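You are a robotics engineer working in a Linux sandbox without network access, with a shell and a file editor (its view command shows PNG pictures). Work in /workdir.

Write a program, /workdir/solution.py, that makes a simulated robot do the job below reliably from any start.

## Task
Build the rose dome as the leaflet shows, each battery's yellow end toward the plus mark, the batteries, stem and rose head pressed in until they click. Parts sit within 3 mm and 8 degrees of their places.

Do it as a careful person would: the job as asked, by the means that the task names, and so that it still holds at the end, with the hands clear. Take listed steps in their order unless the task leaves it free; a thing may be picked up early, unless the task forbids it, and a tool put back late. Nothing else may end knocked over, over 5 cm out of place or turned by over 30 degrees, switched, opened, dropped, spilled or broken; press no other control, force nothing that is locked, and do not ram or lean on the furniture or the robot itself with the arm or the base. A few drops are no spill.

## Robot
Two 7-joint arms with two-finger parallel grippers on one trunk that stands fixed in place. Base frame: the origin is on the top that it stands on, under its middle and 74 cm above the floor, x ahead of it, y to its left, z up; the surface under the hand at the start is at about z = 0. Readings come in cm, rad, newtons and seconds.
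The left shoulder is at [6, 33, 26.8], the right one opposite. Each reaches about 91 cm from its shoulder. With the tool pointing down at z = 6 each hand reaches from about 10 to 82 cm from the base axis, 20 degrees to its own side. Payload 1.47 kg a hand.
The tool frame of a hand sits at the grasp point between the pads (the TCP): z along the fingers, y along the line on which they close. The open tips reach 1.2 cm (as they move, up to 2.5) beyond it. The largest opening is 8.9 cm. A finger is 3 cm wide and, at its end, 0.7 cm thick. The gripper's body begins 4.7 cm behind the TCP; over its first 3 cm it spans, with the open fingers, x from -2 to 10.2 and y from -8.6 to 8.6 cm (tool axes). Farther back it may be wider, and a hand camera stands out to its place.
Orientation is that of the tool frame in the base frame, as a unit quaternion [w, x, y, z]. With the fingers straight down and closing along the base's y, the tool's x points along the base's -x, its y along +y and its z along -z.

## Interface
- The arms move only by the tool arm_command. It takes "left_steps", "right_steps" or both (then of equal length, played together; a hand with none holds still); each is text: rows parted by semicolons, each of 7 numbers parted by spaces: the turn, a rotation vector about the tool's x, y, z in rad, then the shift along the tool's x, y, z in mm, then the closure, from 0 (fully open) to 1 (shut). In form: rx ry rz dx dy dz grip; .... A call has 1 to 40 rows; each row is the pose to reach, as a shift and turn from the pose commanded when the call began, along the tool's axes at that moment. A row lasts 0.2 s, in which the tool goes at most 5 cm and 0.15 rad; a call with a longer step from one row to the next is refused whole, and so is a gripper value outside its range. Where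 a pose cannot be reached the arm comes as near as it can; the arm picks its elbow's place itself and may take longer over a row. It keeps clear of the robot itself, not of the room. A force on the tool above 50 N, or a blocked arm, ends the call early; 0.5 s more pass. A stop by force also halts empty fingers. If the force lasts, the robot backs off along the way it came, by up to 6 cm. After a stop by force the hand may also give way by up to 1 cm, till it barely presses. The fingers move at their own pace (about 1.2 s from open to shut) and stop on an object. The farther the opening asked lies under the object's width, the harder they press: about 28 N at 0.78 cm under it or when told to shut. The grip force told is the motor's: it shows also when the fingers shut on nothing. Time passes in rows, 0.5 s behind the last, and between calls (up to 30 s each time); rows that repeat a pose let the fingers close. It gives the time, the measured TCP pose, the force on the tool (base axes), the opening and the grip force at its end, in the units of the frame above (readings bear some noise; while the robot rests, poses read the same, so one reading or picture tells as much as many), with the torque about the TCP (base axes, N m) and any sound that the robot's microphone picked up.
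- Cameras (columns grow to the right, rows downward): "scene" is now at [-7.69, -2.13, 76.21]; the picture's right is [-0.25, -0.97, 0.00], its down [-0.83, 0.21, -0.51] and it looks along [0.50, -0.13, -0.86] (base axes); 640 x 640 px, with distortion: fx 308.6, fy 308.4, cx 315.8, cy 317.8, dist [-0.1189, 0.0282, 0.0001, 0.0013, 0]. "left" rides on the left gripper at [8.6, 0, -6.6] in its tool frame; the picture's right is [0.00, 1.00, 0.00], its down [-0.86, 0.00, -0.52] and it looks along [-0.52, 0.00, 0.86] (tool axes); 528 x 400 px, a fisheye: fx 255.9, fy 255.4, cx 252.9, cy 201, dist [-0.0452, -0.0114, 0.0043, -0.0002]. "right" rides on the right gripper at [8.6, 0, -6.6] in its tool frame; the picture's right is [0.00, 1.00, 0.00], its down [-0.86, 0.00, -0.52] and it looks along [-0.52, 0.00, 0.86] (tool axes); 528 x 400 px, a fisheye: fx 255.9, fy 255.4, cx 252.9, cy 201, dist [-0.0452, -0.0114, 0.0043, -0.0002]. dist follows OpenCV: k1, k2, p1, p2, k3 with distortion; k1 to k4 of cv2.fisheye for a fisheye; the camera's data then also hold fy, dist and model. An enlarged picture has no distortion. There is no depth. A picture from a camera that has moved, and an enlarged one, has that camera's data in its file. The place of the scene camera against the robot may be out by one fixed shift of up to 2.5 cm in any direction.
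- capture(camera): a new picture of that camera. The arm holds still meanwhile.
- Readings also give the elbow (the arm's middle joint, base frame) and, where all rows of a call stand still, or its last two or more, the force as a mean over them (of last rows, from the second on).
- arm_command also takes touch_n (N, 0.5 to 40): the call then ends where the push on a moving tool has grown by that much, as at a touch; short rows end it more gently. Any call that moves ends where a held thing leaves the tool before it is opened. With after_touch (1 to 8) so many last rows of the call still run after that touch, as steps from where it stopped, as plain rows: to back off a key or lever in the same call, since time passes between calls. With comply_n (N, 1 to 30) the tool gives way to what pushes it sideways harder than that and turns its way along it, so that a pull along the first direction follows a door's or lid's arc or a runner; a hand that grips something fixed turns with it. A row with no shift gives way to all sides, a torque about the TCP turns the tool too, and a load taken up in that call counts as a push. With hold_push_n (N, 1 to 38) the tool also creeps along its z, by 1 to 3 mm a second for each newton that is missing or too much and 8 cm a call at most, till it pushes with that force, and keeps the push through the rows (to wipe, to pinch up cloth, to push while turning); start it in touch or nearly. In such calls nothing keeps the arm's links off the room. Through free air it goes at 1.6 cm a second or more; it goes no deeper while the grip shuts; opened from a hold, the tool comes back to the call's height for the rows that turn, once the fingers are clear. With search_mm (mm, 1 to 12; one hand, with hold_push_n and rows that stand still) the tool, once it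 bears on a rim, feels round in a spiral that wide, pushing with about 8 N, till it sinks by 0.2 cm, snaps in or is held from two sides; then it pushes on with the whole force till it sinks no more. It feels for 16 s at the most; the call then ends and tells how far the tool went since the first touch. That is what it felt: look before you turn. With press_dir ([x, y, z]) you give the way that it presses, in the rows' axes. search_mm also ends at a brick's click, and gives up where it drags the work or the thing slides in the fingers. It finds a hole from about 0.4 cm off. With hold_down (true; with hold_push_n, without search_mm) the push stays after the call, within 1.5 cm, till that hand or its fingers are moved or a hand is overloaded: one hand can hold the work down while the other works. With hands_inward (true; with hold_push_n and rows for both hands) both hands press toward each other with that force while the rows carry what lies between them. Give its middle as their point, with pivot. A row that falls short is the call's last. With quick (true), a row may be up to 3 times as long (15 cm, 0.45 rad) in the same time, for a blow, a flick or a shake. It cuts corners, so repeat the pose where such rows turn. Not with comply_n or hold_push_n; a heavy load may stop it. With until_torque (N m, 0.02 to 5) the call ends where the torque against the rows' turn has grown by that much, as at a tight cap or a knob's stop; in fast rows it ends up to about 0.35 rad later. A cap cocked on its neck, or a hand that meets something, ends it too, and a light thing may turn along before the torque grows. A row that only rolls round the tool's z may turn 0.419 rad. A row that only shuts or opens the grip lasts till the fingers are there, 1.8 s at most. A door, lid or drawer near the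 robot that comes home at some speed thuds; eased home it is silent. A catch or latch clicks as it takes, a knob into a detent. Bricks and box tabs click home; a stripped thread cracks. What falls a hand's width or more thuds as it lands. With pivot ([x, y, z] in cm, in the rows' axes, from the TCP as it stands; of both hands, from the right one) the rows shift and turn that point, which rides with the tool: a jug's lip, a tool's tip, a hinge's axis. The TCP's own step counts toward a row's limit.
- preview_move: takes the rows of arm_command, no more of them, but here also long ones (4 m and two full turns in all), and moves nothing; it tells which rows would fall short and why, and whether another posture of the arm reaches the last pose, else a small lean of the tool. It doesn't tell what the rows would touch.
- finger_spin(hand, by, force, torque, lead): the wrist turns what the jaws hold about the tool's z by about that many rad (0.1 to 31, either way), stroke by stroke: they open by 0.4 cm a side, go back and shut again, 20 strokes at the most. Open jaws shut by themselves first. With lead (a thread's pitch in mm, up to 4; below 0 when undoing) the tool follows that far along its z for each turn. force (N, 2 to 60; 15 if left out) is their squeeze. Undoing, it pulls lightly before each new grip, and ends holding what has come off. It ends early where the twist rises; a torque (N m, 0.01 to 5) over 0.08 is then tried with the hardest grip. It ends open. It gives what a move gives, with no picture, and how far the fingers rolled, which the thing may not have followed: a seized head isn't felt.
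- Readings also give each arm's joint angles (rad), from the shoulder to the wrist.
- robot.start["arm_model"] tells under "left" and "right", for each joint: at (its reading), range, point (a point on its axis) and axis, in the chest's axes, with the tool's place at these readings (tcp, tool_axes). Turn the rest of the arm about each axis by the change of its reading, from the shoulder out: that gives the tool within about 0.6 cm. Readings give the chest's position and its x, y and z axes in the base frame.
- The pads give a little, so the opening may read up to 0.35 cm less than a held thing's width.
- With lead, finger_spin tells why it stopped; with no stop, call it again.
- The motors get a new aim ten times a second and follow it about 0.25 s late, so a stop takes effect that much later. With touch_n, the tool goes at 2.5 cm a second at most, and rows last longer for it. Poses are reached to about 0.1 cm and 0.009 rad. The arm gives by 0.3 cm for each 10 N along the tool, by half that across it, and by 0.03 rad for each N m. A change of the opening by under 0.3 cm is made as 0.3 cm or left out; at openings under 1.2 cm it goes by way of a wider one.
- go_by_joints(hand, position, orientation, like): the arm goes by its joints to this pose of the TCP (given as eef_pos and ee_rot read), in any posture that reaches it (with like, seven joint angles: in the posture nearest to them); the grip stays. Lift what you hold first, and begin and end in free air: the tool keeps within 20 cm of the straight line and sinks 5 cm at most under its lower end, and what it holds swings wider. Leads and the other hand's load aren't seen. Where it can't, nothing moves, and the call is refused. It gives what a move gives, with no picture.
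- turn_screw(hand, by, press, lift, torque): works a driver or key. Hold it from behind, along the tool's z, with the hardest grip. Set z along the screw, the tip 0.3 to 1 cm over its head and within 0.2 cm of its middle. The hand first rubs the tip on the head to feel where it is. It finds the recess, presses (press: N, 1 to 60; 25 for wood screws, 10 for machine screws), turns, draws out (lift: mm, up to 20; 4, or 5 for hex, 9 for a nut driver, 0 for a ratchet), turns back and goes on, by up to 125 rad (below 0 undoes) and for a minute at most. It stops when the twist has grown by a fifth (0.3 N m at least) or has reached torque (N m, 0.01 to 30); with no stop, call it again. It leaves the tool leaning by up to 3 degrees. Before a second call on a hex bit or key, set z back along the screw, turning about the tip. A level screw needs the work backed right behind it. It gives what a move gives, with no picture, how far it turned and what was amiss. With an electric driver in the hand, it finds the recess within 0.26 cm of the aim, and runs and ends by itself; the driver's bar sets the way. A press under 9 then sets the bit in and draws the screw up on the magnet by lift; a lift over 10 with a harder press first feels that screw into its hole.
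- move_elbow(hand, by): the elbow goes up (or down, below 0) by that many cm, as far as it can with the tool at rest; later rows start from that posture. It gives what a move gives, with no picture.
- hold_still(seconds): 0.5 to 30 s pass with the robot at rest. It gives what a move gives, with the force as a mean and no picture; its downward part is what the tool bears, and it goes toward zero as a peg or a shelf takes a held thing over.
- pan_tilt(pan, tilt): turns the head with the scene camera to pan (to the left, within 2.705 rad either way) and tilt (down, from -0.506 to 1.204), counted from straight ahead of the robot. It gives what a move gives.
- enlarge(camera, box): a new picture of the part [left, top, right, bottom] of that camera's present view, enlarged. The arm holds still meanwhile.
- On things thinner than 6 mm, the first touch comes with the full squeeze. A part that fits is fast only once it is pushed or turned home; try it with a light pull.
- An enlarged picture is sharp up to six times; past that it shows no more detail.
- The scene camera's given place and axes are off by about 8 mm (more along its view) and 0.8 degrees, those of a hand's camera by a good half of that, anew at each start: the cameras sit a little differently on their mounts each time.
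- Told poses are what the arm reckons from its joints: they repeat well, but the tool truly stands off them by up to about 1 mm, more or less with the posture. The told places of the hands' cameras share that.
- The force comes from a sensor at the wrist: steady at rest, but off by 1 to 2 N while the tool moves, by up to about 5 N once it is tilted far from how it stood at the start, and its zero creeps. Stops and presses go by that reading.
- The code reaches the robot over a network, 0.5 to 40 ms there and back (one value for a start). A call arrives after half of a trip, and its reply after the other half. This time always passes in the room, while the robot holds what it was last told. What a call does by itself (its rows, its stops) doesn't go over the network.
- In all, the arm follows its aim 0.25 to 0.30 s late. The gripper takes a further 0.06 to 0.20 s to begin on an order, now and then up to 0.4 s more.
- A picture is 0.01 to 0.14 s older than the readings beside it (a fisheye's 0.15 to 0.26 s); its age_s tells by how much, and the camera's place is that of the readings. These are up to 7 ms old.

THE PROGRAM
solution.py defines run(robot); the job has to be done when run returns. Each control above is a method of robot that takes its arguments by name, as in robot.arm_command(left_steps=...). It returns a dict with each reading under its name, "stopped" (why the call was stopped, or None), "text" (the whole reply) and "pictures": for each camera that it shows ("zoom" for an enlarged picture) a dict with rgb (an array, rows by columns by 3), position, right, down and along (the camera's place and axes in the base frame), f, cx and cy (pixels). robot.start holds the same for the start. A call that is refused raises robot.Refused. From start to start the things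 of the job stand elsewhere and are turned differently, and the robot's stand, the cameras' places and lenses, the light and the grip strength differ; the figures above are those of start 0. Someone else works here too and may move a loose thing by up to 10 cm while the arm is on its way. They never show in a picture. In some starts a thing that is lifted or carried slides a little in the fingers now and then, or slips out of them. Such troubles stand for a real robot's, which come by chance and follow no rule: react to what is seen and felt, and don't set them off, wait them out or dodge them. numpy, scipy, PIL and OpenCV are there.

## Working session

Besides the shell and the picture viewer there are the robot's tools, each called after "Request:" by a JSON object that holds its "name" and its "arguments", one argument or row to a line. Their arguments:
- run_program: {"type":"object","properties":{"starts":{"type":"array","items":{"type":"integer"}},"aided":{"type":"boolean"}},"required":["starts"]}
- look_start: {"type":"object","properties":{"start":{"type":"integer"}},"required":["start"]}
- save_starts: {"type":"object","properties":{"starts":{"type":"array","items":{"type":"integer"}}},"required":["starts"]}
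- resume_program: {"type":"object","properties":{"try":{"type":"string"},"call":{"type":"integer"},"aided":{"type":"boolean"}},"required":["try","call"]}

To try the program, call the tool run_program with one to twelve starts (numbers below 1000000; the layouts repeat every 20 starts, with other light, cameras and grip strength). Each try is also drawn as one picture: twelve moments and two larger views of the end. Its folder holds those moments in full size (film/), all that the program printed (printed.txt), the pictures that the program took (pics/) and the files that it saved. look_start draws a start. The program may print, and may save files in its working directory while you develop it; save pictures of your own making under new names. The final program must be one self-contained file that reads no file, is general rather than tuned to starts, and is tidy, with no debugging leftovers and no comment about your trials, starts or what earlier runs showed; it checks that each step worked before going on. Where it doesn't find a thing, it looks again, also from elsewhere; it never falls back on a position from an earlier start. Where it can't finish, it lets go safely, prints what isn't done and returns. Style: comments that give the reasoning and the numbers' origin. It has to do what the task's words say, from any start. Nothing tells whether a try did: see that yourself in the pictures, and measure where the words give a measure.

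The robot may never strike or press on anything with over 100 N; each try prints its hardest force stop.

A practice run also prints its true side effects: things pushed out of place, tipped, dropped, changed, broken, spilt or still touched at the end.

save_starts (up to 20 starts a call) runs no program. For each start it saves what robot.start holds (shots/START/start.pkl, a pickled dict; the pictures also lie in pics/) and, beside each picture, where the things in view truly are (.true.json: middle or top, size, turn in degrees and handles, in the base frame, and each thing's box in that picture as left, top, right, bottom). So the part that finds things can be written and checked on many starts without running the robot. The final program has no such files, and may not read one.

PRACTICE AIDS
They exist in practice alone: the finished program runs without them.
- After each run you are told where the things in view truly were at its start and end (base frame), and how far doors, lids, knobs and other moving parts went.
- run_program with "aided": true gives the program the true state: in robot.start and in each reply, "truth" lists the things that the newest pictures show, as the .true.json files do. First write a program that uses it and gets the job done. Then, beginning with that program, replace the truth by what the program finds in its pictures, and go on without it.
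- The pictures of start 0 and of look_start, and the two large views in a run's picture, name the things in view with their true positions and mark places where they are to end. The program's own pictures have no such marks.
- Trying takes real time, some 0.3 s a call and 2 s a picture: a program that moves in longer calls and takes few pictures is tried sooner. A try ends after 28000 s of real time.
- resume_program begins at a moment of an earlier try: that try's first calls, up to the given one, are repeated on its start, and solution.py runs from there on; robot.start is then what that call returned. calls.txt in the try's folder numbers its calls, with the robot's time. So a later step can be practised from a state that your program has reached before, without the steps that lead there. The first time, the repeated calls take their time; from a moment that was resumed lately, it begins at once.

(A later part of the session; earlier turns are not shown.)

```bash
cd /workdir; cat dev/a_geom.py dev/b_arm.py
```

```text
from copy import copy
from functools import cached_property, partial

import cv2
import numpy as np
from scipy import ndimage
from scipy.optimize import least_squares
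from scipy.sparse.csgraph import dijkstra
from scipy.spatial.transform import Rotation

# ---------------------------------------------------------------- geometry

X, Y, UP = np.eye(3)
TURN = 2 * np.pi


class Trouble(Exception):
    """A step did not work out; the text says what was seen or felt."""


class Lost(Trouble):
    """A thing is not where it should be, and has to be looked for."""

    def __init__(self, thing, how="is gone from where it was"):
        super().__init__(f"the {thing.name} {how}")
        self.thing = thing


def unit(v):
    v = np.asarray(v, float)
    return v / (np.linalg.norm(v, axis=-1, keepdims=True) + 1e-12)


def length(v):
    return np.linalg.norm(v, axis=-1)


def rot(vector):
    return Rotation.from_rotvec(vector).as_matrix()


def rotvec(matrix):
    return Rotation.from_matrix(matrix).as_rotvec()


def heading(angle):
    return np.stack([np.cos(angle), np.sin(angle), np.zeros_like(angle)], -1)


def bearing(v):
    return float(np.arctan2(v[1], v[0]))


def wrap(angle, period=TURN):
    return (angle + period / 2) % period - period / 2


def at_height(p, z):
    return np.array([p[0], p[1], z], float)


def between(a, b):
    """The shortest rotation that takes direction a to direction b."""
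    a, b = unit(a), unit(b)
    axis = np.cross(a, b)
    if length(axis) < 1e-9:
        axis = np.cross(a, X if abs(a[0]) < 0.9 else Y) * 1e-9
    return rot(unit(axis * 1e6) * np.arctan2(length(axis), a @ b))


def axes_from(z, y):
    """Right-handed axes with the given z, and y as near the given y as can be."""
    z = unit(z)
    y = unit(y - z * (z @ y))
    return np.column_stack([np.cross(y, z), y, z])


def pointing_down(camera_side, lean=0.0):
    """Tool axes: fingers down, the camera on the side with this bearing.

    With lean > 0 the hand leans toward the camera, which then looks more level.
    """
    return axes_from(-UP, np.cross(-UP, heading(camera_side))) @ rot(-lean * Y)


class Pose:
    """A place (cm) and axes (columns); a * b chains them, a(points) maps points."""

    def __init__(self, p=(0, 0, 0), R=np.eye(3)):
        self.p, self.R = np.array(p, float), np.array(R, float)

    def __mul__(self, other):
        return Pose(self(other.p), self.R @ other.R)

    def __call__(self, points):
        return np.asarray(points, float) @ self.R.T + self.p

    def inverse(self):
        return Pose(-self.R.T @ self.p, self.R.T)

    def shifted(self, by):
        return Pose(self.p + by, self.R)

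    def toward(self, other, share):
        return Pose(self.p + share * (other.p - self.p),
                    self.R @ rot(share * rotvec(self.R.T @ other.R)))

    @property
    def axis(self):
        return self.R[:, 2]

    @property
    def yaw(self):
        return bearing((between(self.axis, UP) @ self.R)[:, 0])

    @property
    def tilt(self):
        return float(np.arccos(np.clip(self.R[2, 2], -1, 1)))


def upright(p, yaw=0.0):
    return Pose(p, rot(yaw * UP))


# ---------------------------------------------------------------- the room

def cylinder(middle, radius, top, foot=-5.0):
    """Distance from points to an upright cylinder."""
    def distance(points):
        out = np.hypot(points[..., 0] - middle[0], points[..., 1] - middle[1]) - radius
        over = np.maximum(points[..., 2] - top, foot - points[..., 2])
        return np.where((out > 0) & (over > 0), np.hypot(out, over), np.maximum(out, over))
    return distance


def block(pose, half):
    """Distance from points to a box with these half sizes about pose."""
    back = pose.inverse()

    def distance(points):
        out = np.abs(back(points)) - half
        return length(np.maximum(out, 0)) + np.minimum(out.max(-1), 0)
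    return distance


def balls(spheres):
    """Distance from points to a set of spheres (rows of x, y, z, radius)."""
    low, high = (spheres[:, :3] - spheres[:, 3:]).min(0), (spheres[:, :3] + spheres[:, 3:]).max(0)

    def distance(points):
        far = np.maximum(low - points, points - high).max(-1)   # enough for points well away
        near = points[far < 12]
        square = (near ** 2).sum(1)[:, None] + (spheres[:, :3] ** 2).sum(1) - 2 * near @ spheres[:, :3].T
        far[far < 12] = (np.sqrt(np.maximum(square, 0)) - spheres[:, 3]).min(1)
        return far
    return distance


# ---------------------------------------------------------------- the arms

FULL_GAP = 8.88      # opening at closure 0; it falls linearly to 0 at closure 1
FINGER_HALF = 1.4    # half a fingertip's width; 2 cm higher up it is 1.5


def tip_reach(gap):
    """How far the tips stand beyond the TCP: they swing on 5.5 cm links, 1.2 open, 2.5 at most."""
    return np.sqrt(5.5 ** 2 - (gap / 2 - 0.9) ** 2) - 3.0


def finger_spheres(gap):
    """Spheres (tool frame) that fill both fingers: 0.7 cm thick at the end, 1.3 cm higher up."""
    tip = tip_reach(gap)
    one = [(x, gap / 2 + 0.35, tip - 0.35, 0.35) for x in (-1.2, -0.4, 0.4, 1.2)]
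    one += [(x, gap / 2 + 0.65, tip - back, 0.7) for x in (-0.9, 0.9) for back in (1.6, 2.6, 3.6)]
    one = np.array(one)
    return np.vstack([one, one * [1, -1, 1, 1]])


def body_spheres(gap):
    """Spheres (tool frame) round the knuckles, the gripper's body and the camera on its strut."""
    tip = tip_reach(gap)
    side = np.array([(0, gap / 2 + 1.6, tip - 5.0, 1.7), (0, 0.33 * gap + 4.5, tip - 7.7, 1.7),
                     (0, 3.0, -7.0, 2.8), (0, 2.0, -11.5, 3.9)])
    middle = [(0, 0, -7.0, 2.8), (0, 0, -16.5, 5.0), (9.3, 0, -7.7, 2.5), (6.0, 0, -10.5, 1.5),
              (-4.3, 0, -10.2, 2.8)]
    return np.vstack([side, side * [1, -1, 1, 1], middle])


class Chain:
    """One arm's kinematics, for many postures at once, from the robot's own arm model."""

    def __init__(self, model, chest):
        self.at = np.array(model["at"])
        self.low, self.high = np.array(model["range"]).T
        self.points = chest(model["point"])
        self.axes = unit(np.array(model["axis"]) @ chest.R.T)
        self.tool = chest * Pose(model["tcp"], Rotation.from_matrix(
            np.array(model["tool_axes"]).T).as_matrix())
        self.cross = np.array([np.cross(np.eye(3), a) for a in self.axes])
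        self.shoulder = self.points[0]

    def forward(self, q):
        """TCP places, tool axes, and each joint's point and axis, for postures q (n, 7)."""
        n = len(q)
        R, t = np.tile(np.eye(3), (n, 1, 1)), np.zeros((n, 3))
        points, axes = np.empty((n, 7, 3)), np.empty((n, 7, 3))
        sin, cos = np.sin(q - self.at), np.cos(q - self.at)
        for j, K in enumerate(self.cross):
            points[:, j], axes[:, j] = R @ self.points[j] + t, R @ self.axes[j]
            R = R @ (np.eye(3) + sin[:, j, None, None] * K + (1 - cos[:, j, None, None]) * (K @ K))
            t = points[:, j] - R @ self.points[j]
        return R @ self.tool.p + t, R @ self.tool.R, points, axes

    def pose(self, q):
        p, R = self.forward(q[None])[:2]
        return Pose(p[0], R[0])

    def solve(self, p, R, q, rounds=25):
        """Damped least squares from postures q to poses (p, R); gives postures and which arrived."""
        q = q.copy()
        for i in range(rounds + 1):
            tcp, tool, points, axes = self.forward(q)
            # 20 cm per rad weighs turns like shifts at about a hand's length.
            error = np.hstack([(p - tcp) / 20, rotvec(R @ tool.transpose(0, 2, 1))])
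            if i == rounds:
                return q, length(error) < 0.01
            J = np.concatenate([np.cross(axes, tcp[:, None] - points) / 20, axes], 2)
            gain = np.linalg.solve(J.transpose(0, 2, 1) @ J + 0.003 * np.eye(6), error[..., None])
            step = (J @ gain)[..., 0]
            step *= np.minimum(1, 0.5 / (np.abs(step).max(1, keepdims=True) + 1e-9))
            q = np.clip(q + step, self.low + 0.12, self.high - 0.12)

    def seeds(self, p):
        """Elbow-up postures that face p, with a spread of elbow swings and wrist turns."""
        face = np.sign(self.axes[0, 2]) * bearing(p - self.shoulder)
        return np.array([[face - 0.6 * swing, 0.0, swing, 1.3, wrist, 1.2, roll]
                         for swing, wrist in ((0, 0), (0.9, 0), (-0.9, 0), (0, 1.5), (0, -1.5))
                         for roll in (-1.6, 1.6)])

    def link_spheres(self, points, axes):
        """Spheres (n, k, 4) round the upper arm (the first four), the forearm and the wrist."""
        shoulder, bend, elbow, wrist, flange = (points[:, j] for j in (1, 2, 3, 4, 6))
        along = axes[:, 4] * np.sign(((wrist - elbow) * axes[:, 4]).sum(1, keepdims=True))
        rows = [(shoulder + (bend - shoulder) * s, 7.0) for s in (0.25, 0.5, 0.75)] + [(elbow, 8.0)]
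        rows += [(wrist - along * back, 6.0) for back in (30, 22, 15, 8, 0)]
        rows += [((wrist + flange) / 2, 6.0), (flange, 4.5)]
        return np.stack([np.column_stack([c, np.full(len(c), r)]) for c, r in rows], 1)


def placed(p, R, spheres):
    """Spheres given in a frame, for n poses (p, R) of that frame: (n, k, 4)."""
    centres = spheres[:, :3] @ R.transpose(0, 2, 1) + p[:, None]
    return np.concatenate([centres, np.broadcast_to(spheres[:, 3:], (*centres.shape[:2], 1))], 2)


def room_left(spheres, obstacles):
    """The least free room (n,) between each set of spheres (n, k, 4) and the obstacles."""
    least = np.full(len(spheres), 50.0)
    for distance in obstacles:
        least = np.minimum(least, (distance(spheres[..., :3]) - spheres[..., 3]).min(1))
    return least


class Hand:
    """One arm with its gripper and camera: plans moves clear of the room and carries them out."""

    def __init__(self, cell, name):
        self.cell, self.robot, self.name = cell, cell.robot, name
        start = cell.robot.start
        chest = Pose(start["chest position"], np.array(start["chest axes"]).T)
        self.chain = Chain(start["arm_model"][name], chest)
        self.aim = self.pose          # the commanded pose, from which rows count
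        self.closure = 0.0
        self.part = None              # what it holds,
        self.held = None              # and that part's pose in the tool frame
        self.mount = Pose()           # the camera's true pose in its told frame
        self.lens = View(start["pictures"][name])
        self.camera = self.pose.inverse() * self.lens.told   # as told, in the tool frame

    def reading(self, what):
        return self.cell.last[f"{self.name}_{what}"]

    @property
    def pose(self):
        w, x, y, z = self.reading("ee_rot")
        return Pose(self.reading("eef_pos"), Rotation.from_quat([x, y, z, w]).as_matrix())

    @property
    def q(self):
        return np.array(self.reading("joint angles"))

    @property
    def gap(self):
        return self.reading("finger_gap")

    @property
    def force(self):
        return np.array(self.reading("wrist_force"))

    def grips(self, part):
        """Whether the fingers press on something of this part's width."""
        return part.widths[0] < self.gap < part.widths[1] and self.reading("finger_force") > 0.7

    @property
    def other(self):
        return next(hand for hand in self.cell.hands if hand is not self)

    @property
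    def load(self):
        """Spheres round what is held, in the tool frame."""
        return self.part.spheres(self.held) if self.part else np.zeros((0, 4))

    # ---- planning

    def spheres(self):
        """Spheres round the arm from the shoulder out, with the margin that the robot keeps between arms."""
        p, R, points, axes = self.chain.forward(self.q[None])
        tool = np.vstack([body_spheres(self.gap), finger_spheres(self.gap)[::3], self.load])
        arm = np.vstack([[*self.chain.shoulder, 7.5], self.chain.link_spheres(points, axes)[0]])
        return np.vstack([arm + [0, 0, 0, 6.0], placed(p, R, tool)[0] + [0, 0, 0, 1.0]])

    def room(self, q, gap, ignore=(), other=True, fingers=True):
        """Free room in cm round the arm, and what it holds, in each of the postures q."""
        p, R, points, axes = self.chain.forward(q)
        links = self.chain.link_spheres(points, axes)
        tool = placed(p, R, np.vstack([body_spheres(gap)] + [finger_spheres(gap), self.load] * fingers))
        around = self.cell.obstacles(ignore) + [self.other.column(), balls(self.other.spheres()[:None if other else 1])]
        far = np.concatenate([links[:, 5:], tool], 1)
        to_upper_arm = length(far[:, 2:, None, :3] - links[:, None, :3, :3]) - far[:, 2:, None, 3] - 6.5
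        return np.minimum.reduce([room_left(links[:, :5], around), to_upper_arm.min((1, 2)),
                                  room_left(far, around + [self.column()])])

    def column(self):
        """The arm's own foot and shoulder: 6.5 cm in radius, 7 cm higher than the joint."""
        return cylinder(self.chain.shoulder, 6.5, self.chain.shoulder[2] + 7)

    def postures(self, ways, gap, touched=None, other=True, need=0.8):
        """For each way (a list of poses gone through in straight lines): cost and first posture.

        The cost is infinite where no posture follows the way with the needed room to spare.
        It prefers room, joints far from their ends, a plain elbow and a short trip.
        touched: the way ends with the fingers at these things, which then don't count.
        """
        chain = self.chain
        seeds = [np.vstack([chain.seeds(way[0].p), self.q]) for way in ways]
        q, owner = np.vstack(seeds), np.repeat(np.arange(len(ways)), len(seeds[0]))
        room, edge, first = np.full(len(q), 50.0), np.full(len(q), 9.0), q
        for k in range(len(ways[0])):
            p, R = np.array([way[k].p for way in ways]), np.array([way[k].R for way in ways])
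            before = q
            q, ok = chain.solve(p[owner], R[owner], q, 10 if k else 25)
            if k:
                ok &= np.abs(q - before).max(1) < 1.0
            else:
                first = q
            q, first, owner, room, edge = q[ok], first[ok], owner[ok], room[ok], edge[ok]
            if not len(q):
                break
            at_work = touched is not None and k == len(ways[0]) - 1
            # Steps in between count too: a thing as thin as the stem fits between two poses.
            for share in (1,) if at_work or not k else (1 / 3, 2 / 3, 1):
                room = np.minimum(room, self.room(before[ok] + share * (q - before[ok]), gap,
                                                  touched if at_work else (), other, not at_work))
            edge = np.minimum(edge, np.minimum(q - chain.low, chain.high - q).min(1))
        cost = (0.6 * np.maximum(0, 4 - room) + 5 * np.maximum(0, 0.45 - edge)
                + 0.5 * np.abs(first[:, 2]) + 0.3 * np.abs(first[:, 4])
                + 1.5 * np.maximum(0, 0.5 - np.abs(first[:, 5]))
                + 0.15 * length((first - self.q) * [1, 1, 1, 1, 1, 1, 0.6]))
        cost[room < need] = np.inf
        costs, best = np.full(len(ways), np.inf), np.zeros((len(ways), 7))
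        for i in np.argsort(-cost):
            costs[owner[i]], best[owner[i]] = cost[i], first[i]
        return costs, best

    def route(self, goal):
        """Postures to pass on the way to the posture goal, joined by straight joint moves."""
        start, chain = self.q, self.chain
        ends = self.room(np.array([start, goal]), self.gap)
        # A heavy part hangs from its knob: tilted, it would turn in the fingers.
        plumb = self.held.axis if self.part and self.part.heavy else None

        def free(a, b):
            q = np.linspace(a, b, int(np.abs(b - a).max() / 0.04) + 2)
            p, R = chain.forward(q)[:2]
            # 2.5 cm of room on the way; near an end that has less, as much as it has.
            need = np.minimum.reduce([np.full(len(q), 2.5)] + [
                room - 0.3 + 4 * np.abs(q - end).max(1) for room, end in zip(ends, (start, goal))])
            level = plumb is None or (R[:, 2] @ plumb).min() > np.cos(0.2)
            return level and bool((self.room(q, self.gap) >= need).all())

        if free(start, goal):
            return [goal]
        # Stations: each end raised, and postures in between raised and drawn in at random.
        random = np.random.default_rng(0)
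        lifts = np.array([6.0, 14.0, 24.0])
        share = np.concatenate([np.zeros(3), np.ones(3), random.uniform(0, 1, 70)])
        q = start + share[:, None] * (goal - start)
        q[6:] += random.normal(0, 0.35, (70, 7)) * [1, 0.3, 0.5, 0.3, 0.3, 0.3, 1]
        p, R = chain.forward(q)[:2]
        p[:, 2] += np.concatenate([lifts, lifts, random.uniform(0, 28, 70)])
        if plumb is not None:
            R = np.array([between(r @ plumb, UP) @ r for r in R])
        q, ok = chain.solve(p, R, q)
        q = q[ok & (self.room(q, self.gap) > 2.5)]
        nodes = np.vstack([start, goal, q])
        span = length((nodes[:, None] - nodes) * [1.5, 1.5, 1, 1, 0.6, 0.6, 0.4]) + 0.3
        checked = set()
        for _ in range(400):   # shortest path first; an edge is only checked when it is used
            reach, before = dijkstra(span, indices=1, return_predecessors=True)
            if not np.isfinite(reach[0]):
                break
            path = [0]
            while path[-1] != 1:
                path.append(before[path[-1]])
            for a, b in zip(path, path[1:]):
                if (a, b) not in checked and not free(nodes[a], nodes[b]):
                    span[a, b] = span[b, a] = np.inf
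                    break
                checked.add((a, b))
            else:
                return list(nodes[path[1:]])
        return None

    # ---- moving

    def travel(self, pose, posture):
        """Go by joints through free air to pose, in this posture. False if no way is found."""
        route = self.route(posture)
        if route is None:
            return False
        legs = []
        for a, b in zip([self.q] + route, route):
            # Legs that stay near their chord leave the robot no reason to pick its own detour.
            for n in range(1, 9):
                p = self.chain.forward(np.linspace(a, b, 2 * n + 1))[0]
                if (length(p[1::2] - (p[:-1:2] + p[2::2]) / 2).max() < 8
                        and (np.minimum(p[:-1:2, 2], p[2::2, 2]) - p[1::2, 2]).max() < 2.5):
                    break
            legs += list(np.linspace(a, b, n + 1)[1:])
        for q in legs:
            if not self.leg(pose if q is legs[-1] else self.chain.pose(q), q):
                return False
        return True

    def leg(self, pose, posture):
        x, y, z, w = Rotation.from_matrix(pose.R).as_quat()
        try:
            self.cell.note(self.robot.go_by_joints(
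                hand=self.name, position=[float(v) for v in pose.p],
                orientation=[float(v) for v in (w, x, y, z)], like=[float(v) for v in posture]))
        except self.robot.Refused:
            log("refused", self.name, self.pose.p, pose.p, self.q, posture)   #D
            # The tool can still be led along the same way in rows, unless the wrist has to flip.
            if np.abs(posture - self.q)[[2, 4]].max() > 1.5:
                return False
            way = [self.chain.pose(q) for q in np.linspace(self.q, posture, 13)[1:-1]]
            return self.follow(way + [pose], step=4.0) is None
        arrived = not self.cell.last["stopped"] and length(self.pose.p - pose.p) < 0.6
        if not arrived: log("TRAVEL STOPPED", self.name, self.cell.last["stopped"], self.pose.p, pose.p)   #D
        self.aim = pose if arrived else self.pose
        return arrived

    def go(self, ways, extra=0.0, **how):
        """Travel to the start of the best of these ways; gives its number, or None."""
        costs, postures = self.postures(ways, self.gap, **how)
        costs = costs + extra
        for i in np.argsort(costs)[:4]:
            if np.isfinite(costs[i]) and self.travel(ways[i][0], postures[i]):
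                return i
        return None

    def send(self, poses, **options):
        """One call with these poses as its rows; gives why it stopped early, or None."""
        steps = [self.aim.inverse() * pose for pose in poses]
        rows = [" ".join(f"{v:.4f}" for v in (*rotvec(s.R), *(10 * s.p), self.closure)) for s in steps]
        self.cell.note(self.robot.arm_command(**{f"{self.name}_steps": ";".join(rows)}, **options))
        stopped = self.cell.last["stopped"]
        if stopped and "as much as was asked" not in stopped: log("STOP", self.pose.p, poses[-1].p, self.q, self.room(self.q[None], self.gap), stopped)   #D
        # After a stop or a push, the robot counts from where the tool is.
        self.aim = self.pose if stopped or "hold_push_n" in options else poses[-1]
        return stopped

    def follow(self, way, step=2.5, **options):
        """Move through these poses, at most step cm a row; gives why it stopped early, or None."""
        poses = []
        for a, b in zip([self.aim] + way, way):
            turn = length(rotvec(a.R.T @ b.R))
            n = int(np.ceil(max(length(b.p - a.p) / step, turn / 0.12, 1)))
            poses += [a.toward(b, i / n) for i in range(1, n + 1)]
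        for i in range(0, len(poses), 40):
            stopped = self.send(poses[i:i + 40], **options)
            if stopped:
                return stopped
            if length(self.pose.p - self.aim.p) > 0.6:
                log("SHORT", self.pose.p, self.aim.p, self.q, self.room(self.q[None], self.gap), self.force, [l for l in self.cell.last["text"].split("\n") if not l.startswith(("left_","right_","chest","head"))])   #D
                self.aim = self.pose   # the robot has given up the pose that it could not reach
                return "the pose is out of reach"
        return None

    def glide(self, *way, **options):
        """Move through free air, where nothing should stop the hand."""
        stopped = self.follow(list(way), **options)
        if stopped:
            raise Trouble(f"the {self.name} hand was stopped on its way: {stopped}")

    def set_gap(self, gap):
        self.closure = float(np.clip(1 - gap / FULL_GAP, 0, 1))
        self.send([self.aim])

    # ---- looking

    def screen(self):
        """What hides things from the camera: the fingers at their opening, and the load."""
        return self.gap, np.zeros((0, 4)) if self.part and self.part.clear else self.load

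    def shot(self, points, margin):
        """An enlarged picture of these points and what lies within margin cm of them."""
        # A picture is up to 0.26 s older than its readings, so the arm has to have come to rest.
        self.cell.note(self.robot.hold_still(seconds=0.5))
        tool, points = self.pose, np.atleast_2d(points)
        camera = tool * self.camera * self.mount
        pixels = self.lens.pixels(points, camera)
        rims = self.lens.focal[0] * np.arctan(margin / length(points - camera.p))[:, None]
        low, high = (pixels - rims).min(0), (pixels + rims).max(0)
        # Six times is the most that an enlargement gains.
        half = np.clip((high - low).max() / 2, self.lens.size[0] / 12, self.lens.size[1] / 2)
        middle = np.clip((low + high) / 2, half, self.lens.size - half)
        box = [int(v) for v in (*(middle - half), *(middle + half))]
        picture = self.robot.enlarge(camera=self.name, box=box)["pictures"]["zoom"]
        return View(picture, self.mount, tool, *self.screen())

    def vantage(self, tool, points):
        """The pose tool, moved to or from its camera's side till the most of the points show."""
        view = copy(self.lens)
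        view.gap, view.load = self.screen()

        def merit(pose):
            view.tool, view.camera = pose, pose * self.camera
            return view.shows(points).mean() - 0.012 * length(pose.p - tool.p)
        side = heading(bearing(tool.R[:, 0]))
        return max((tool.shifted(by * side) for by in np.arange(-12, 12.1, 2)), key=merit)
```

```bash
cd /workdir; cat dev/c_cam.py dev/d_parts.py
```

```text
# ---------------------------------------------------------------- pictures

class View:
    """A picture with its camera: maps points of the base frame to pixels and back."""

    def __init__(self, picture, mount=Pose(), tool=None, gap=FULL_GAP, load=()):
        self.rgb, self.tool, self.gap, self.load = picture["rgb"], tool, gap, load
        axes = np.column_stack([picture[k] for k in ("right", "down", "along")])
        self.told = Pose(picture["position"], Rotation.from_matrix(axes).as_matrix())
        self.camera = self.told * mount
        self.focal = np.array([picture["f"], picture.get("fy", picture["f"])])
        self.centre = np.array([picture["cx"], picture["cy"]])
        self.model, self.dist = picture.get("model"), picture.get("dist")
        self.size = np.array(self.rgb.shape[1::-1])

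    def pixels(self, points, camera=None):
        c = (camera or self.camera).inverse()(points)
        flat = c[..., :2] / np.maximum(c[..., 2:], 1e-3)
        k = self.dist
        if self.model == "fisheye":
            angle = np.arctan2(length(c[..., :2]), c[..., 2])
            flat = unit(c[..., :2]) * (angle * np.polyval([*k[::-1], 1], angle ** 2))[..., None]
        elif k is not None:
            a, b, r2 = flat[..., 0], flat[..., 1], np.minimum((flat ** 2).sum(-1), 4)
            s = np.polyval([k[4], k[1], k[0], 1], r2)
            flat = np.stack([a * s + 2 * k[2] * a * b + k[3] * (r2 + 2 * a * a),
                             b * s + k[2] * (r2 + 2 * b * b) + 2 * k[3] * a * b], -1)
        return flat * self.focal + self.centre

    def rays(self, pixels):
        """Directions through these pixels; for enlarged pictures, which have no distortion."""
        flat = (np.asarray(pixels, float) - self.centre) / self.focal
        return unit(np.concatenate([flat, np.ones_like(flat[..., :1])], -1)) @ self.camera.R.T

    @cached_property
    def shades(self):
        """Log of the colours, so that a step between two colours is the same in any light."""
        return np.log(cv2.GaussianBlur(self.rgb.astype(np.float32), (0, 0), 1.0) + 10)

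    def scale(self, point):
        """Pixels per cm at this point."""
        return self.focal[0] / max(self.camera.axis @ (point - self.camera.p), 5.0)

    def shows(self, points):
        """Which points lie in the picture and not behind the camera's own fingers or their load."""
        pixels = self.pixels(points)
        seen = ((pixels > 3) & (pixels < self.size - 4)).all(-1)
        if self.tool is not None:
            back, tip = self.tool.inverse(), tip_reach(self.gap)
            eye = back(self.camera.p)
            way = back(points) - eye + 1e-9
            for side in (1, -1):
                corners = np.array([[-FINGER_HALF, side * (self.gap / 2 - 0.04), -9],
                                    [FINGER_HALF, side * (self.gap / 2 + 1.3), tip + 0.1]])
                hits = (corners[:, None] - eye) / way.reshape(-1, 3)
                enter, leave = hits.min(0).max(1), hits.max(0).min(1)
                seen &= ~((enter < leave) & (enter < 1.03)).reshape(seen.shape)
            for *middle, radius in self.load:
                share = np.clip(way @ (middle - eye) / (way ** 2).sum(-1), 0, 1)
                seen &= length(eye + share[..., None] * way - middle) > radius
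        return seen


def sample(image, pixels):
    pixels = np.asarray(pixels, np.float32)
    return cv2.remap(image, pixels[..., 0], pixels[..., 1], cv2.INTER_LINEAR,
                     borderMode=cv2.BORDER_REPLICATE)


# ---------------------------------------------------------------- fitting outlines

# An outline is a function from the eye's place, in the thing's own frame, to rows of 12
# numbers: a point on a visible edge, the edge's direction, the way out of the shape, and
# a cue, weights on log red, green and blue whose sum is higher inside than outside.
DARK = np.array([-0.33, -0.33, -0.33])
BRIGHT = -DARK
YELLOW = np.array([0.4, 0.4, -0.8])
GREEN = np.array([-1.0, 0.8, -0.2])
RED = np.array([0.8, -0.9, -0.1])
WOOD = np.array([1.6, -1.0, -0.8])
PAPER = np.array([-2.0, 0.0, 2.0])
ANY = np.zeros(3)   # any change of colour


def edge_rows(points, along, out, cue):
    return np.hstack([np.broadcast_to(a, np.shape(points)) for a in (points, along, out, cue)])


def rim(z, radius, cue, eye=None, side=1, middle=(0, 0), n=40):
    """A level circle; with eye only its near half (side 1) or far half (side -1)."""
    out = heading(np.arange(n) * TURN / n)
    if eye is not None:
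        out = out[side * (out @ eye - radius) > 0.1 * length(eye[:2])]
    return edge_rows(at_height(middle, z) + radius * out, np.cross(UP, out), out, cue)


def stroke(a, b, out, cue, n=10):
    """A straight edge from a to b."""
    a, b = np.array(a, float), np.array(b, float)
    return edge_rows(a + np.linspace(0.08, 0.92, n)[:, None] * (b - a), unit(b - a), out, cue)


def flanks(low, high, radius, cue, eye, n=10):
    """The two straight sides of an upright cylinder; none when it is seen end on."""
    if length(eye[:2]) < max(1.5 * radius, 0.15 * abs(eye[2])):
        return np.zeros((0, 12))
    spread = np.arccos(radius / length(eye[:2]))
    outs = heading(bearing(eye) + np.array([spread, -spread]))
    return np.vstack([stroke(radius * out + low * UP, radius * out + high * UP, out, cue, n)
                      for out in outs])


def turned(pose, rows):
    """Rows given in the frame pose."""
    return np.hstack([pose(rows[:, :3]), rows[:, 3:6] @ pose.R.T, rows[:, 6:9] @ pose.R.T, rows[:, 9:]])


def moved(pose, outline):
    """The outline of a thing that has this pose."""
    return lambda eye: turned(pose, outline(pose.inverse()(eye)))


def all_round(outline):
    """The points of an outline, seen from above and from four sides."""
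    return np.vstack([outline(100 * UP + 60 * way)[:, :3] for way in (X, Y, -X, -Y)])


def in_picture(view, pose, outline):
    """The outline's visible rows, with their pixels and outward normals in the picture."""
    rows = outline(pose.inverse()(view.camera.p))
    rows = rows[view.shows(pose(rows[:, :3]))]
    pixels = view.pixels(pose(rows[:, :3]))
    along, out = (view.pixels(pose(rows[:, :3] + 0.01 * rows[:, k:k + 3])) - pixels for k in (3, 6))
    normals = unit(along)[:, ::-1] * [1, -1]
    return rows, pixels, normals * np.sign((normals * out).sum(1, keepdims=True))


def contrast(steps, cues):
    """How well colour steps (inside minus outside; last axis) agree with their cues."""
    return np.where(cues.any(-1), (steps * cues).sum(-1), length(steps) * 0.58)


def find_edges(view, pose, outline, reach):
    """For each outline point the best edge within reach cm, across the outline.

    Gives the points, the edges' pixels, their normals and their weights (0: no edge).
    """
    rows, pixels, normals = in_picture(view, pose, outline)
    if not len(rows):
        return rows[:, :3], pixels, normals, np.zeros(0)
    span = max(reach * view.scale(pose.p), 3.5)
    pitch = max(0.5, span / 30)
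    across = np.arange(-span - 3 * pitch, span + 3 * pitch, pitch)
    grid = pixels[:, None] + across[:, None] * normals[:, None]
    sideways = normals[:, None, ::-1] * [1, -1]
    profile = sum(sample(view.shades, grid + s * sideways) for s in (-1.5, 0, 1.5)) / 3
    blur = max(1.0, pitch)
    # Scaled so that a sharp edge gives about the size of its step.
    steps = -ndimage.gaussian_filter1d(profile, blur / pitch, axis=1, order=1) * (3 + 2 * blur) / pitch
    strength = contrast(steps, rows[:, None, 9:])
    peaks = (strength[:, 1:-1] >= strength[:, :-2]) & (strength[:, 1:-1] > strength[:, 2:])
    merit = np.sqrt(np.maximum(strength[:, 1:-1], 0)) * peaks * np.exp(-(across[1:-1] / span) ** 2)
    best, each = merit.argmax(1) + 1, np.arange(len(rows))
    left, top, right = (strength[each, best + k] for k in (-1, 0, 1))
    offset = across[best] + pitch * np.clip((left - right) / (2 * (left - 2 * top + right) - 1e-9), -1, 1)
    weights = np.clip((top - 0.05) / 0.12, 0, 1) * (merit.max(1) > 0)
    return rows[:, :3], pixels + offset[:, None] * normals, normals, weights


def beside(view, pose, edges, camera=None):
    """How far (cm) an outline's points lie beside the edges that were found for them."""
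    points, pixels, normals, _ = edges
    return ((view.pixels(pose(points), camera) - pixels) * normals).sum(1) / view.scale(pose.p)


def solve_edges(misses, weights, spread, tolerance, start):
    """Robust Gauss-Newton: the numbers, expected within spread of 0, that make misses small."""
    x = start.copy()
    for _ in range(4):
        miss = misses(x)
        J = np.column_stack([(misses(x + 1e-4 * e) - miss) / 1e-4 for e in np.eye(len(x))])
        # Neighbouring edge points err together, so each counts as a quarter of a measurement.
        w = weights / (1 + (miss / tolerance) ** 2) ** 2 / (2 * tolerance) ** 2
        x -= np.linalg.solve(J.T @ (J * w[:, None]) + np.diag(spread ** -2.0),
                             J.T @ (w * miss) + x / spread ** 2)
    return x


def fit(views, outline, guess, spread, reach=0.3, frame=np.eye(3)):
    """Move the pose guess till the outline lies on the edges in all views.

    spread: how far the guess may be off along (cm) and about (rad) the axes of frame.
    Gives the pose and the share of the outline that has an edge on it.
    """
    def posed(x):
        return Pose(guess.p + frame @ x[:3], rot(frame @ x[3:]) @ guess.R)

    def misses(x):
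        return np.concatenate([beside(view, posed(x), edges) for view, edges in zip(views, found)])

    x, finest = np.zeros(6), 1.0 / min(view.scale(guess.p) for view in views)
    for share in (1, 0.7, 0.45, 0.3, 0.2, 0.2):
        found = [find_edges(view, posed(x), outline, reach * share) for view in views]
        weights = np.concatenate([f[3] for f in found])
        if weights.sum() < 6:
            return guess, 0.0
        x = solve_edges(misses, weights, np.array(spread, float), max(reach * share / 3, finest), x)
    return posed(x), float(np.mean(weights * (np.abs(misses(x)) < max(0.035, 1.5 * finest))))


def search(view, outline, guesses, reach, level=UP):
    """Slide each guess across the picture by up to reach cm; gives the best pose and its score.

    The shift is made in the plane at right angles to level.
    """
    scale = view.scale(guesses[0].p)
    shrink = max(1.0, reach * scale / 40, scale / 30)
    image = cv2.GaussianBlur(view.shades, (0, 0), 0.6 * shrink)
    n = int(reach * scale / shrink) + 1
    shifts = np.mgrid[-n:n + 1, -n:n + 1].reshape(2, -1).T * shrink
    shifts = shifts[length(shifts) <= reach * scale + shrink]
    best = guesses[0], 0.0
    for guess in guesses:
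        rows, pixels, normals = in_picture(view, guess, outline)
        if len(rows) < 8:
            continue
        grid, side = pixels[:, None] + shifts, 1.5 * shrink * normals[:, None]
        strength = contrast(sample(image, grid - side) - sample(image, grid + side), rows[:, None, 9:])
        score = np.tanh(strength / 0.25).mean(0)
        if score.max() > best[1]:
            anchor = guess(rows[:, :3].mean(0))
            ray = view.rays(view.pixels(anchor) + shifts[score.argmax()])
            reached = view.camera.p + ray * (level @ (anchor - view.camera.p)) / (level @ ray)
            best = guess.shifted(reached - anchor), float(score.max())
    return best


def scan(view, rows, yaws, middle, radius, pitch):
    """Try an outline, as seen from above, at every place of the table near middle and at each yaw.

    Gives the best few poses with their scores (0 to 1).
    """
    n, margin = int(radius / pitch), int(length(rows[:, :2]).max() / pitch) + 3
    grid = at_height(middle, 0) + pitch * np.mgrid[-n - margin:n + margin + 1, -n - margin:n + margin + 1,
                                                   0:1][..., 0].transpose(1, 2, 0)
    image = cv2.GaussianBlur(view.shades, (0, 0), max(0.01, 0.5 * pitch * view.scale(at_height(middle, 0)) - 1))
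    # The picture is laid flat once for each height and cue, so that trying all places is a shift.
    kinds, kind = np.unique(np.column_stack([np.round(2 * rows[:, 2]) / 2, rows[:, 9:]]), axis=0, return_inverse=True)
    flat = [sample(image @ np.float32(k[1:] / 0.3), view.pixels(grid + k[0] * UP)) for k in kinds]
    scores = np.zeros((len(yaws), 2 * n + 1, 2 * n + 1), np.float32)
    for score, yaw in zip(scores, yaws):
        at = turned(upright([0, 0, 0], yaw), rows)
        inside, outside = (np.rint(at[:, :2] / pitch + s * at[:, 6:8]).astype(int) + margin for s in (-1.1, 1.1))
        for k, (a, b), (c, d) in zip(kind.ravel(), inside, outside):
            step = flat[k][a:a + 2 * n + 1, b:b + 2 * n + 1] - flat[k][c:c + 2 * n + 1, d:d + 2 * n + 1]
            score += np.clip(step, -1, 1, out=step)
    places = grid[margin:-margin, margin:-margin]
    best = scores.max(0) / len(rows) * view.shows(places + rows[:, 2].max() * UP)
    found = []
    for _ in range(6):
        i, j = np.unravel_index(best.argmax(), best.shape)
        found.append((upright(places[i, j], yaws[scores[:, i, j].argmax()]), float(best[i, j])))
        best[length(places - places[i, j]) < 1.5 + 0.3 * margin * pitch] = 0
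    return found


def crossing(eyes, points, guess):
    """Where the lines from the eyes through these points meet; guess settles what they leave open."""
    across = [np.eye(3) - np.outer(way, way) for way in unit(np.array(points) - eyes)]
    weak = 0.001 * np.eye(3)
    return np.linalg.solve(sum(across) + weak, sum(a @ eye for a, eye in zip(across, eyes)) + weak @ guess)


def locate(views, outline, guesses, reach, spread):
    """Find an outline within reach cm of one of the guesses in each view, then fit it in all."""
    found = [search(view, outline, guesses, reach) for view in views]
    best = max(found, key=lambda f: f[1])[0]
    middle = best.R @ outline(100 * UP)[:, :3].mean(0)
    points = [pose.p + middle for pose, _ in found]
    met = crossing([view.camera.p for view in views], points, best.p + middle) - middle
    if spread[2] > 0.1 and length(met - best.p) < 3 * spread[2] + 0.3:
        best = Pose(met, best.R)
    return fit(views, outline, best, spread)


def calibrate(views, found, guess, tool):
    """The camera's true pose in its told frame; gives that mount and the thing's pose.

    All views but the last show one thing that stands on the table near the pose guess, the last
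    one shows the hand's own fingertips with the tool at tool. found: their edges in each view.
    """
    def unpack(x):
        return Pose(x[:3], rot(x[3:6])), upright(at_height(guess.p, 0) + x[6:9], guess.yaw + x[9])

    def misses(x):
        mount, pose = unpack(x)
        return np.concatenate([beside(view, tool if view is views[-1] else pose, edges, view.told * mount)
                               for view, edges in zip(views, found)])

    # A mount is off by about 5 mm and half a degree; the arm knows the table's height to 1 mm.
    spread = np.array([0.5, 0.5, 0.5, 0.01, 0.01, 0.01, 2, 2, 0.03, 0.2])
    # The arm's own errors don't enter the view of the fingertips, so that counts for much more.
    weights = np.concatenate([edges[3] for edges in found[:-1]] + [25 * found[-1][3]])
    x = np.zeros(10)
    for tolerance in (1.0, 0.3, 0.1):
        x = solve_edges(misses, weights, spread, tolerance, x)
    return unpack(x)


# ---------------------------------------------------------------- the parts' outlines

# Sizes are in cm, measured on the parts with the calibrated hand cameras. Each part's frame
# has its origin in the middle of its foot and z up, as it stands in the finished dome.
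DECK, POST_TOP, POST_R = 2.4, 6.4, 0.675   # base: its deck and the post in the middle
PLINTH_R, PLINTH_TOP = 7.37, 1.6           # its marble foot, on which the dome stands
MARK_X, MARK_R = 3.41, 1.065               # the plus mark lies toward +x, the minus toward -x
CRADLE_Y, CRADLE_Z = 2.9, 2.63             # the floors of the two battery cradles
CELL_R, CELL_HALF = 0.72, 2.47             # battery; its yellow end lies toward +x
STEM_R, PIN_R, STEM_LENGTH = 0.29, 0.33, 7.7
HUB_R, HUB_HOLE = 0.65, 0.35               # the tubes of the leaves and of the rose head
DOME_R, KNOB_R, KNOB_TOP, FLANGE = 6.05, 1.07, 20.8, 18.0
BLOOM_Z, BLOOM_R = 4.2, 2.5                # the rose head's red ball
LEAFLET_BACK, LEAFLET_TOP = 14.3, 26.5     # its top edge, from its lower one


def base_outline(eye):
    rows = [rim(DECK, MARK_R, YELLOW, middle=(MARK_X, 0)), rim(DECK, MARK_R, GREEN, middle=(-MARK_X, 0)),
            rim(POST_TOP, POST_R, DARK, eye, -1, n=24), flanks(DECK + 0.5, POST_TOP, POST_R, DARK, eye)]
    for y in (CRADLE_Y, -CRADLE_Y):
        for side in (1, -1):
            z = DECK if side * (eye[1] - y) > 0 else CRADLE_Z
            edge = y + side * 0.675
            rows.append(stroke((-1.3, edge, z), (1.3, edge, z), side * Y, DARK, 6))
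    return np.vstack(rows)


def upright_battery(eye):
    """With its yellow end up; the colour changes 1 cm from the middle."""
    rows = [flanks(-CELL_HALF, 1.0, CELL_R, GREEN, eye), flanks(1.0, CELL_HALF, CELL_R, YELLOW, eye, 6)]
    for z, radius, out, cue in ((1.0, CELL_R, -1, YELLOW - GREEN), (-CELL_HALF, CELL_R - 0.04, -1, GREEN),
                                (CELL_HALF, CELL_R - 0.04, 1, YELLOW)):
        face_shows = z != 1.0 and out * (eye[2] - z) > 0   # the end faces are green
        edge = rim(z, radius, GREEN if face_shows else cue, at_height(eye, 0), -1 if face_shows else 1, n=16)
        edge[:, 6:9] = out * UP
        rows.append(edge)
    return np.vstack(rows)


battery_outline = moved(Pose(CELL_R * UP, rot(np.pi / 2 * Y)), upright_battery)


def mouth(z, way, radius, hole, cue, eye):
    """The open end of a tube at height z, facing up (way 1) or down: its hole, its lit face and its silhouette."""
    face_shows = way * (eye[2] - z) > 0
    edge = rim(z, radius, cue, eye, -1 if face_shows else 1, n=24)
    edge[:, 8] = way
    if way * (eye[2] - z) < 0.2 * length(eye[:2]):
        return edge
    return np.vstack([rim(z, hole, DARK, n=24), rim(z, radius, BRIGHT, eye, 1, n=24), edge])


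def tube(height, radius, hole, cue, eye):
    """A short upright tube, seen from any side."""
    # Through a wide hole one sees the edge of its far end against what lies behind.
    near, far = (height, 0) if eye[2] > height / 2 else (0, height)
    through = rim(far, hole, -cue, n=24)
    sights = through[:, :3] + (eye - through[:, :3]) * (near - far) / (eye[2] - far)
    return np.vstack([mouth(height, 1, radius, hole, cue, eye), mouth(0, -1, radius, hole, cue, eye),
                      through[length(sights[:, :2]) < hole - 0.15]])


def moss_outline(eye):
    """The cover's outer edge: all that shows of it when the rose stands over its collar."""
    return np.vstack([rim(2.35, 5.0, GREEN, eye, -1), rim(0, 5.22, GREEN, eye, 1)])


def cover_outline(eye):
    return np.vstack([mouth(4.0, 1, 1.21, 0.75, -YELLOW, eye), moss_outline(eye)])


def post_outline(eye):
    """The post's top, as it shows inside the cover's collar."""
    return np.vstack([rim(POST_TOP, 0.43, DARK, n=24), rim(POST_TOP, POST_R - 0.04, BRIGHT, n=24)])


def ring_outline(eye):
    lamps = [rim(1.1, 0.185, YELLOW, middle=1.755 * heading(k * TURN / 8), n=6) for k in range(8)]
    return np.vstack([rim(1.1, 2.2, BRIGHT, n=32), rim(1.1, 1.3, DARK, n=24), *lamps])


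def stem_outline(eye):
    return np.vstack([flanks(2.6, STEM_LENGTH - 0.2, STEM_R, GREEN, eye, 20),
                      rim(STEM_LENGTH - 0.05, STEM_R - 0.04, GREEN, eye, -1, n=16),
                      rim(2.0, HUB_R, GREEN, eye, -1, n=16), rim(1.6, HUB_R, GREEN, eye, 1, n=16)])


def shaft_outline(low, top, eye):
    """The bare end of the stem in the build, where it has all colours behind it."""
    return np.vstack([flanks(low, top - 0.1, STEM_R, ANY, eye, 14), rim(top - 0.05, STEM_R - 0.04, ANY, eye, -1, n=24)])


def stem_foot_outline(eye):
    """What shows of the stem below the fingers that hold it: its collar and the pin under that."""
    collar = rim(1.6, HUB_R, GREEN, eye, 1, n=48)
    return np.vstack([flanks(0.1, 1.0, PIN_R, GREEN, eye), rim(0.02, PIN_R, GREEN, eye, 1, n=24), collar[abs(collar[:, :3] @ unit(np.cross(eye, UP))) > PIN_R]])


def blades(corners, count, cue):
    """So many like leaves round the z axis; corners: one leaf's edge, anticlockwise."""
    rows = []
    for k in range(count):
        edge = np.transpose(corners) @ rot(k * TURN / count * UP).T
        rows += [stroke(a, b, unit(np.cross(b - a, UP)), cue, 2) for a, b in zip(edge, edge[1:])]
    return np.vstack(rows)


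def leaves_outline(height, count, corners):
    edges = blades(corners, count, GREEN)
    return lambda eye: np.vstack([edges, tube(height, HUB_R, HUB_HOLE, GREEN, eye), flanks(0, 0.8, HUB_R, GREEN, eye, 4)])


pair_outline = leaves_outline(1.8, 2, [[0.89, 1.44, 2.23, 3.02, 3.81, 4.68, 3.81, 3.02, 2.23, 1.44, 0.89],
                                       [-0.53, -0.88, -1.08, -0.99, -0.62, 0.0, 0.9, 1.27, 1.44, 1.14, 0.68],
                                       [0.86, 1.25, 1.6, 1.51, 1.65, 1.5, 1.62, 1.71, 1.5, 1.12, 0.99]])
trio_outline = leaves_outline(1.8, 3, [[0.8, 1.15, 1.65, 2.15, 2.65, 3.21, 2.65, 2.15, 1.65, 1.15, 0.8],
                                       [-0.21, -0.41, -0.58, -0.61, -0.47, -0.07, 0.71, 0.97, 0.98, 0.71, 0.38],
                                       [0.85, 1.19, 1.39, 1.38, 1.47, 1.25, 1.51, 1.48, 1.41, 1.13, 0.91]])
star_outline = leaves_outline(1.2, 5, [[0.89, 1.25, 1.61, 1.91, 1.61, 1.25, 0.89],
                                       [-0.34, -0.39, -0.27, 0.0, 0.27, 0.39, 0.34],
                                       [1.03, 1.12, 1.08, 1.02, 1.08, 1.12, 1.03]])
TAILS = turned(Pose(R=rot(np.radians(-50) * UP)), blades(
    [[1.6, 2.8, 3.7, 4.63, 4.62, 3.7, 2.8, 1.6], [-0.46, -0.59, -0.67, -0.75, 1.08, 0.84, 0.61, 0.33],
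     [0.55, 0.53, 0.35, 0.16, 0.16, 0.35, 0.53, 0.55]], 2, RED))


def bow_outline(eye):
    """Its ring and two flat tails; the loops, along x, look different from every side."""
    return np.vstack([tube(1.39, 1.49, 1.16, RED, eye), TAILS])


def socket_outline(eye):
    """The green tube under the rose head, seen from any side."""
    rows = [flanks(0, 1.1, HUB_R - 0.02, GREEN, eye), rim(0, HUB_R - 0.02, GREEN, eye, 1 if eye[2] > 0 else -1, n=24)]
    if eye[2] < -0.3 * length(eye[:2]):
        rows.append(rim(0, HUB_HOLE, DARK, n=12))
    return np.vstack(rows)


def knob_outline(eye):
    """The gold knob on the dome, and as much of its flange as the knob does not hide."""
    flange = np.vstack([rim(FLANGE, 1.7, YELLOW, eye, -1, n=48), rim(FLANGE - 0.4, 1.7, YELLOW, eye, 1, n=48)])
    way = eye - flange[:, :3]
    sights = flange[:, :3] + np.linspace(0, KNOB_TOP - FLANGE + 0.4, 8)[:, None, None] * way / way[:, 2:]
    return np.vstack([flange[length(sights[..., :2]).min(0) > KNOB_R + 0.08], rim(KNOB_TOP - 0.05, 0.95, YELLOW, eye, -1, n=32),
                      flanks(KNOB_TOP - 1.1, KNOB_TOP - 0.4, KNOB_R, YELLOW, eye, 4)])


def band_outline(eye):
    """The dome's glass hardly shows; the gold band round its foot does."""
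    return np.vstack([rim(0, DOME_R - 0.05, YELLOW + DARK, eye, 1, n=64), rim(0.35, DOME_R, YELLOW + DARK, eye, -1, n=64)])


def near_arc(z, radius, cue, half, eye):
    """A level circle up to the angle half on either side of the eye; the dome's glass blurs the rest."""
    rows = rim(z, radius, cue, n=72)
    return rows[rows[:, 6:9] @ heading(bearing(eye)) > np.cos(half)]


plinth_outline = partial(near_arc, PLINTH_TOP, PLINTH_R, PAPER, 1.2)
dome_foot_outline = partial(near_arc, 0, DOME_R - 0.06, DARK, 0.9)   # on the marble its band is a dark line


def tips_outline(gap):
    """The ends and outer edges of the hand's own fingers, in the tool frame."""
    tip, outer = tip_reach(gap), gap / 2 + 0.73
    rows = np.vstack([stroke((FINGER_HALF, outer - 0.4, tip), (FINGER_HALF, outer, tip), UP, DARK, 8),
                      stroke((FINGER_HALF, outer, tip), (FINGER_HALF, outer, tip - 1.5), Y, DARK, 8)])
    return lambda eye: np.vstack([rows, rows * ([1, -1, 1] * 3 + [1] * 3)])


def slab_outline(half_x, half_y, top):
    corners = [(half_x, -half_y, top), (half_x, half_y, top), (-half_x, half_y, top), (-half_x, -half_y, top)]
    corners = np.array(corners + corners[:1])
    edges = np.vstack([stroke(a, b, unit(np.cross(b - a, UP)), WOOD, 14) for a, b in zip(corners, corners[1:])])
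    return lambda eye: edges


def leaflet_outline(eye):
    """Its sloping face: the lower edge runs along y through the origin, the top lies toward +x."""
    foot, top = np.array([0, 21, 0.1]), np.array([0.55 * LEAFLET_BACK, 21, 0.55 * LEAFLET_TOP])
    flip = np.array([1, -1, 1])
    return np.vstack([stroke(foot, foot * flip, -X, PAPER, 24), stroke(foot, top, Y, PAPER, 14),
                      stroke(foot * flip, top * flip, -Y, PAPER, 14)])
```

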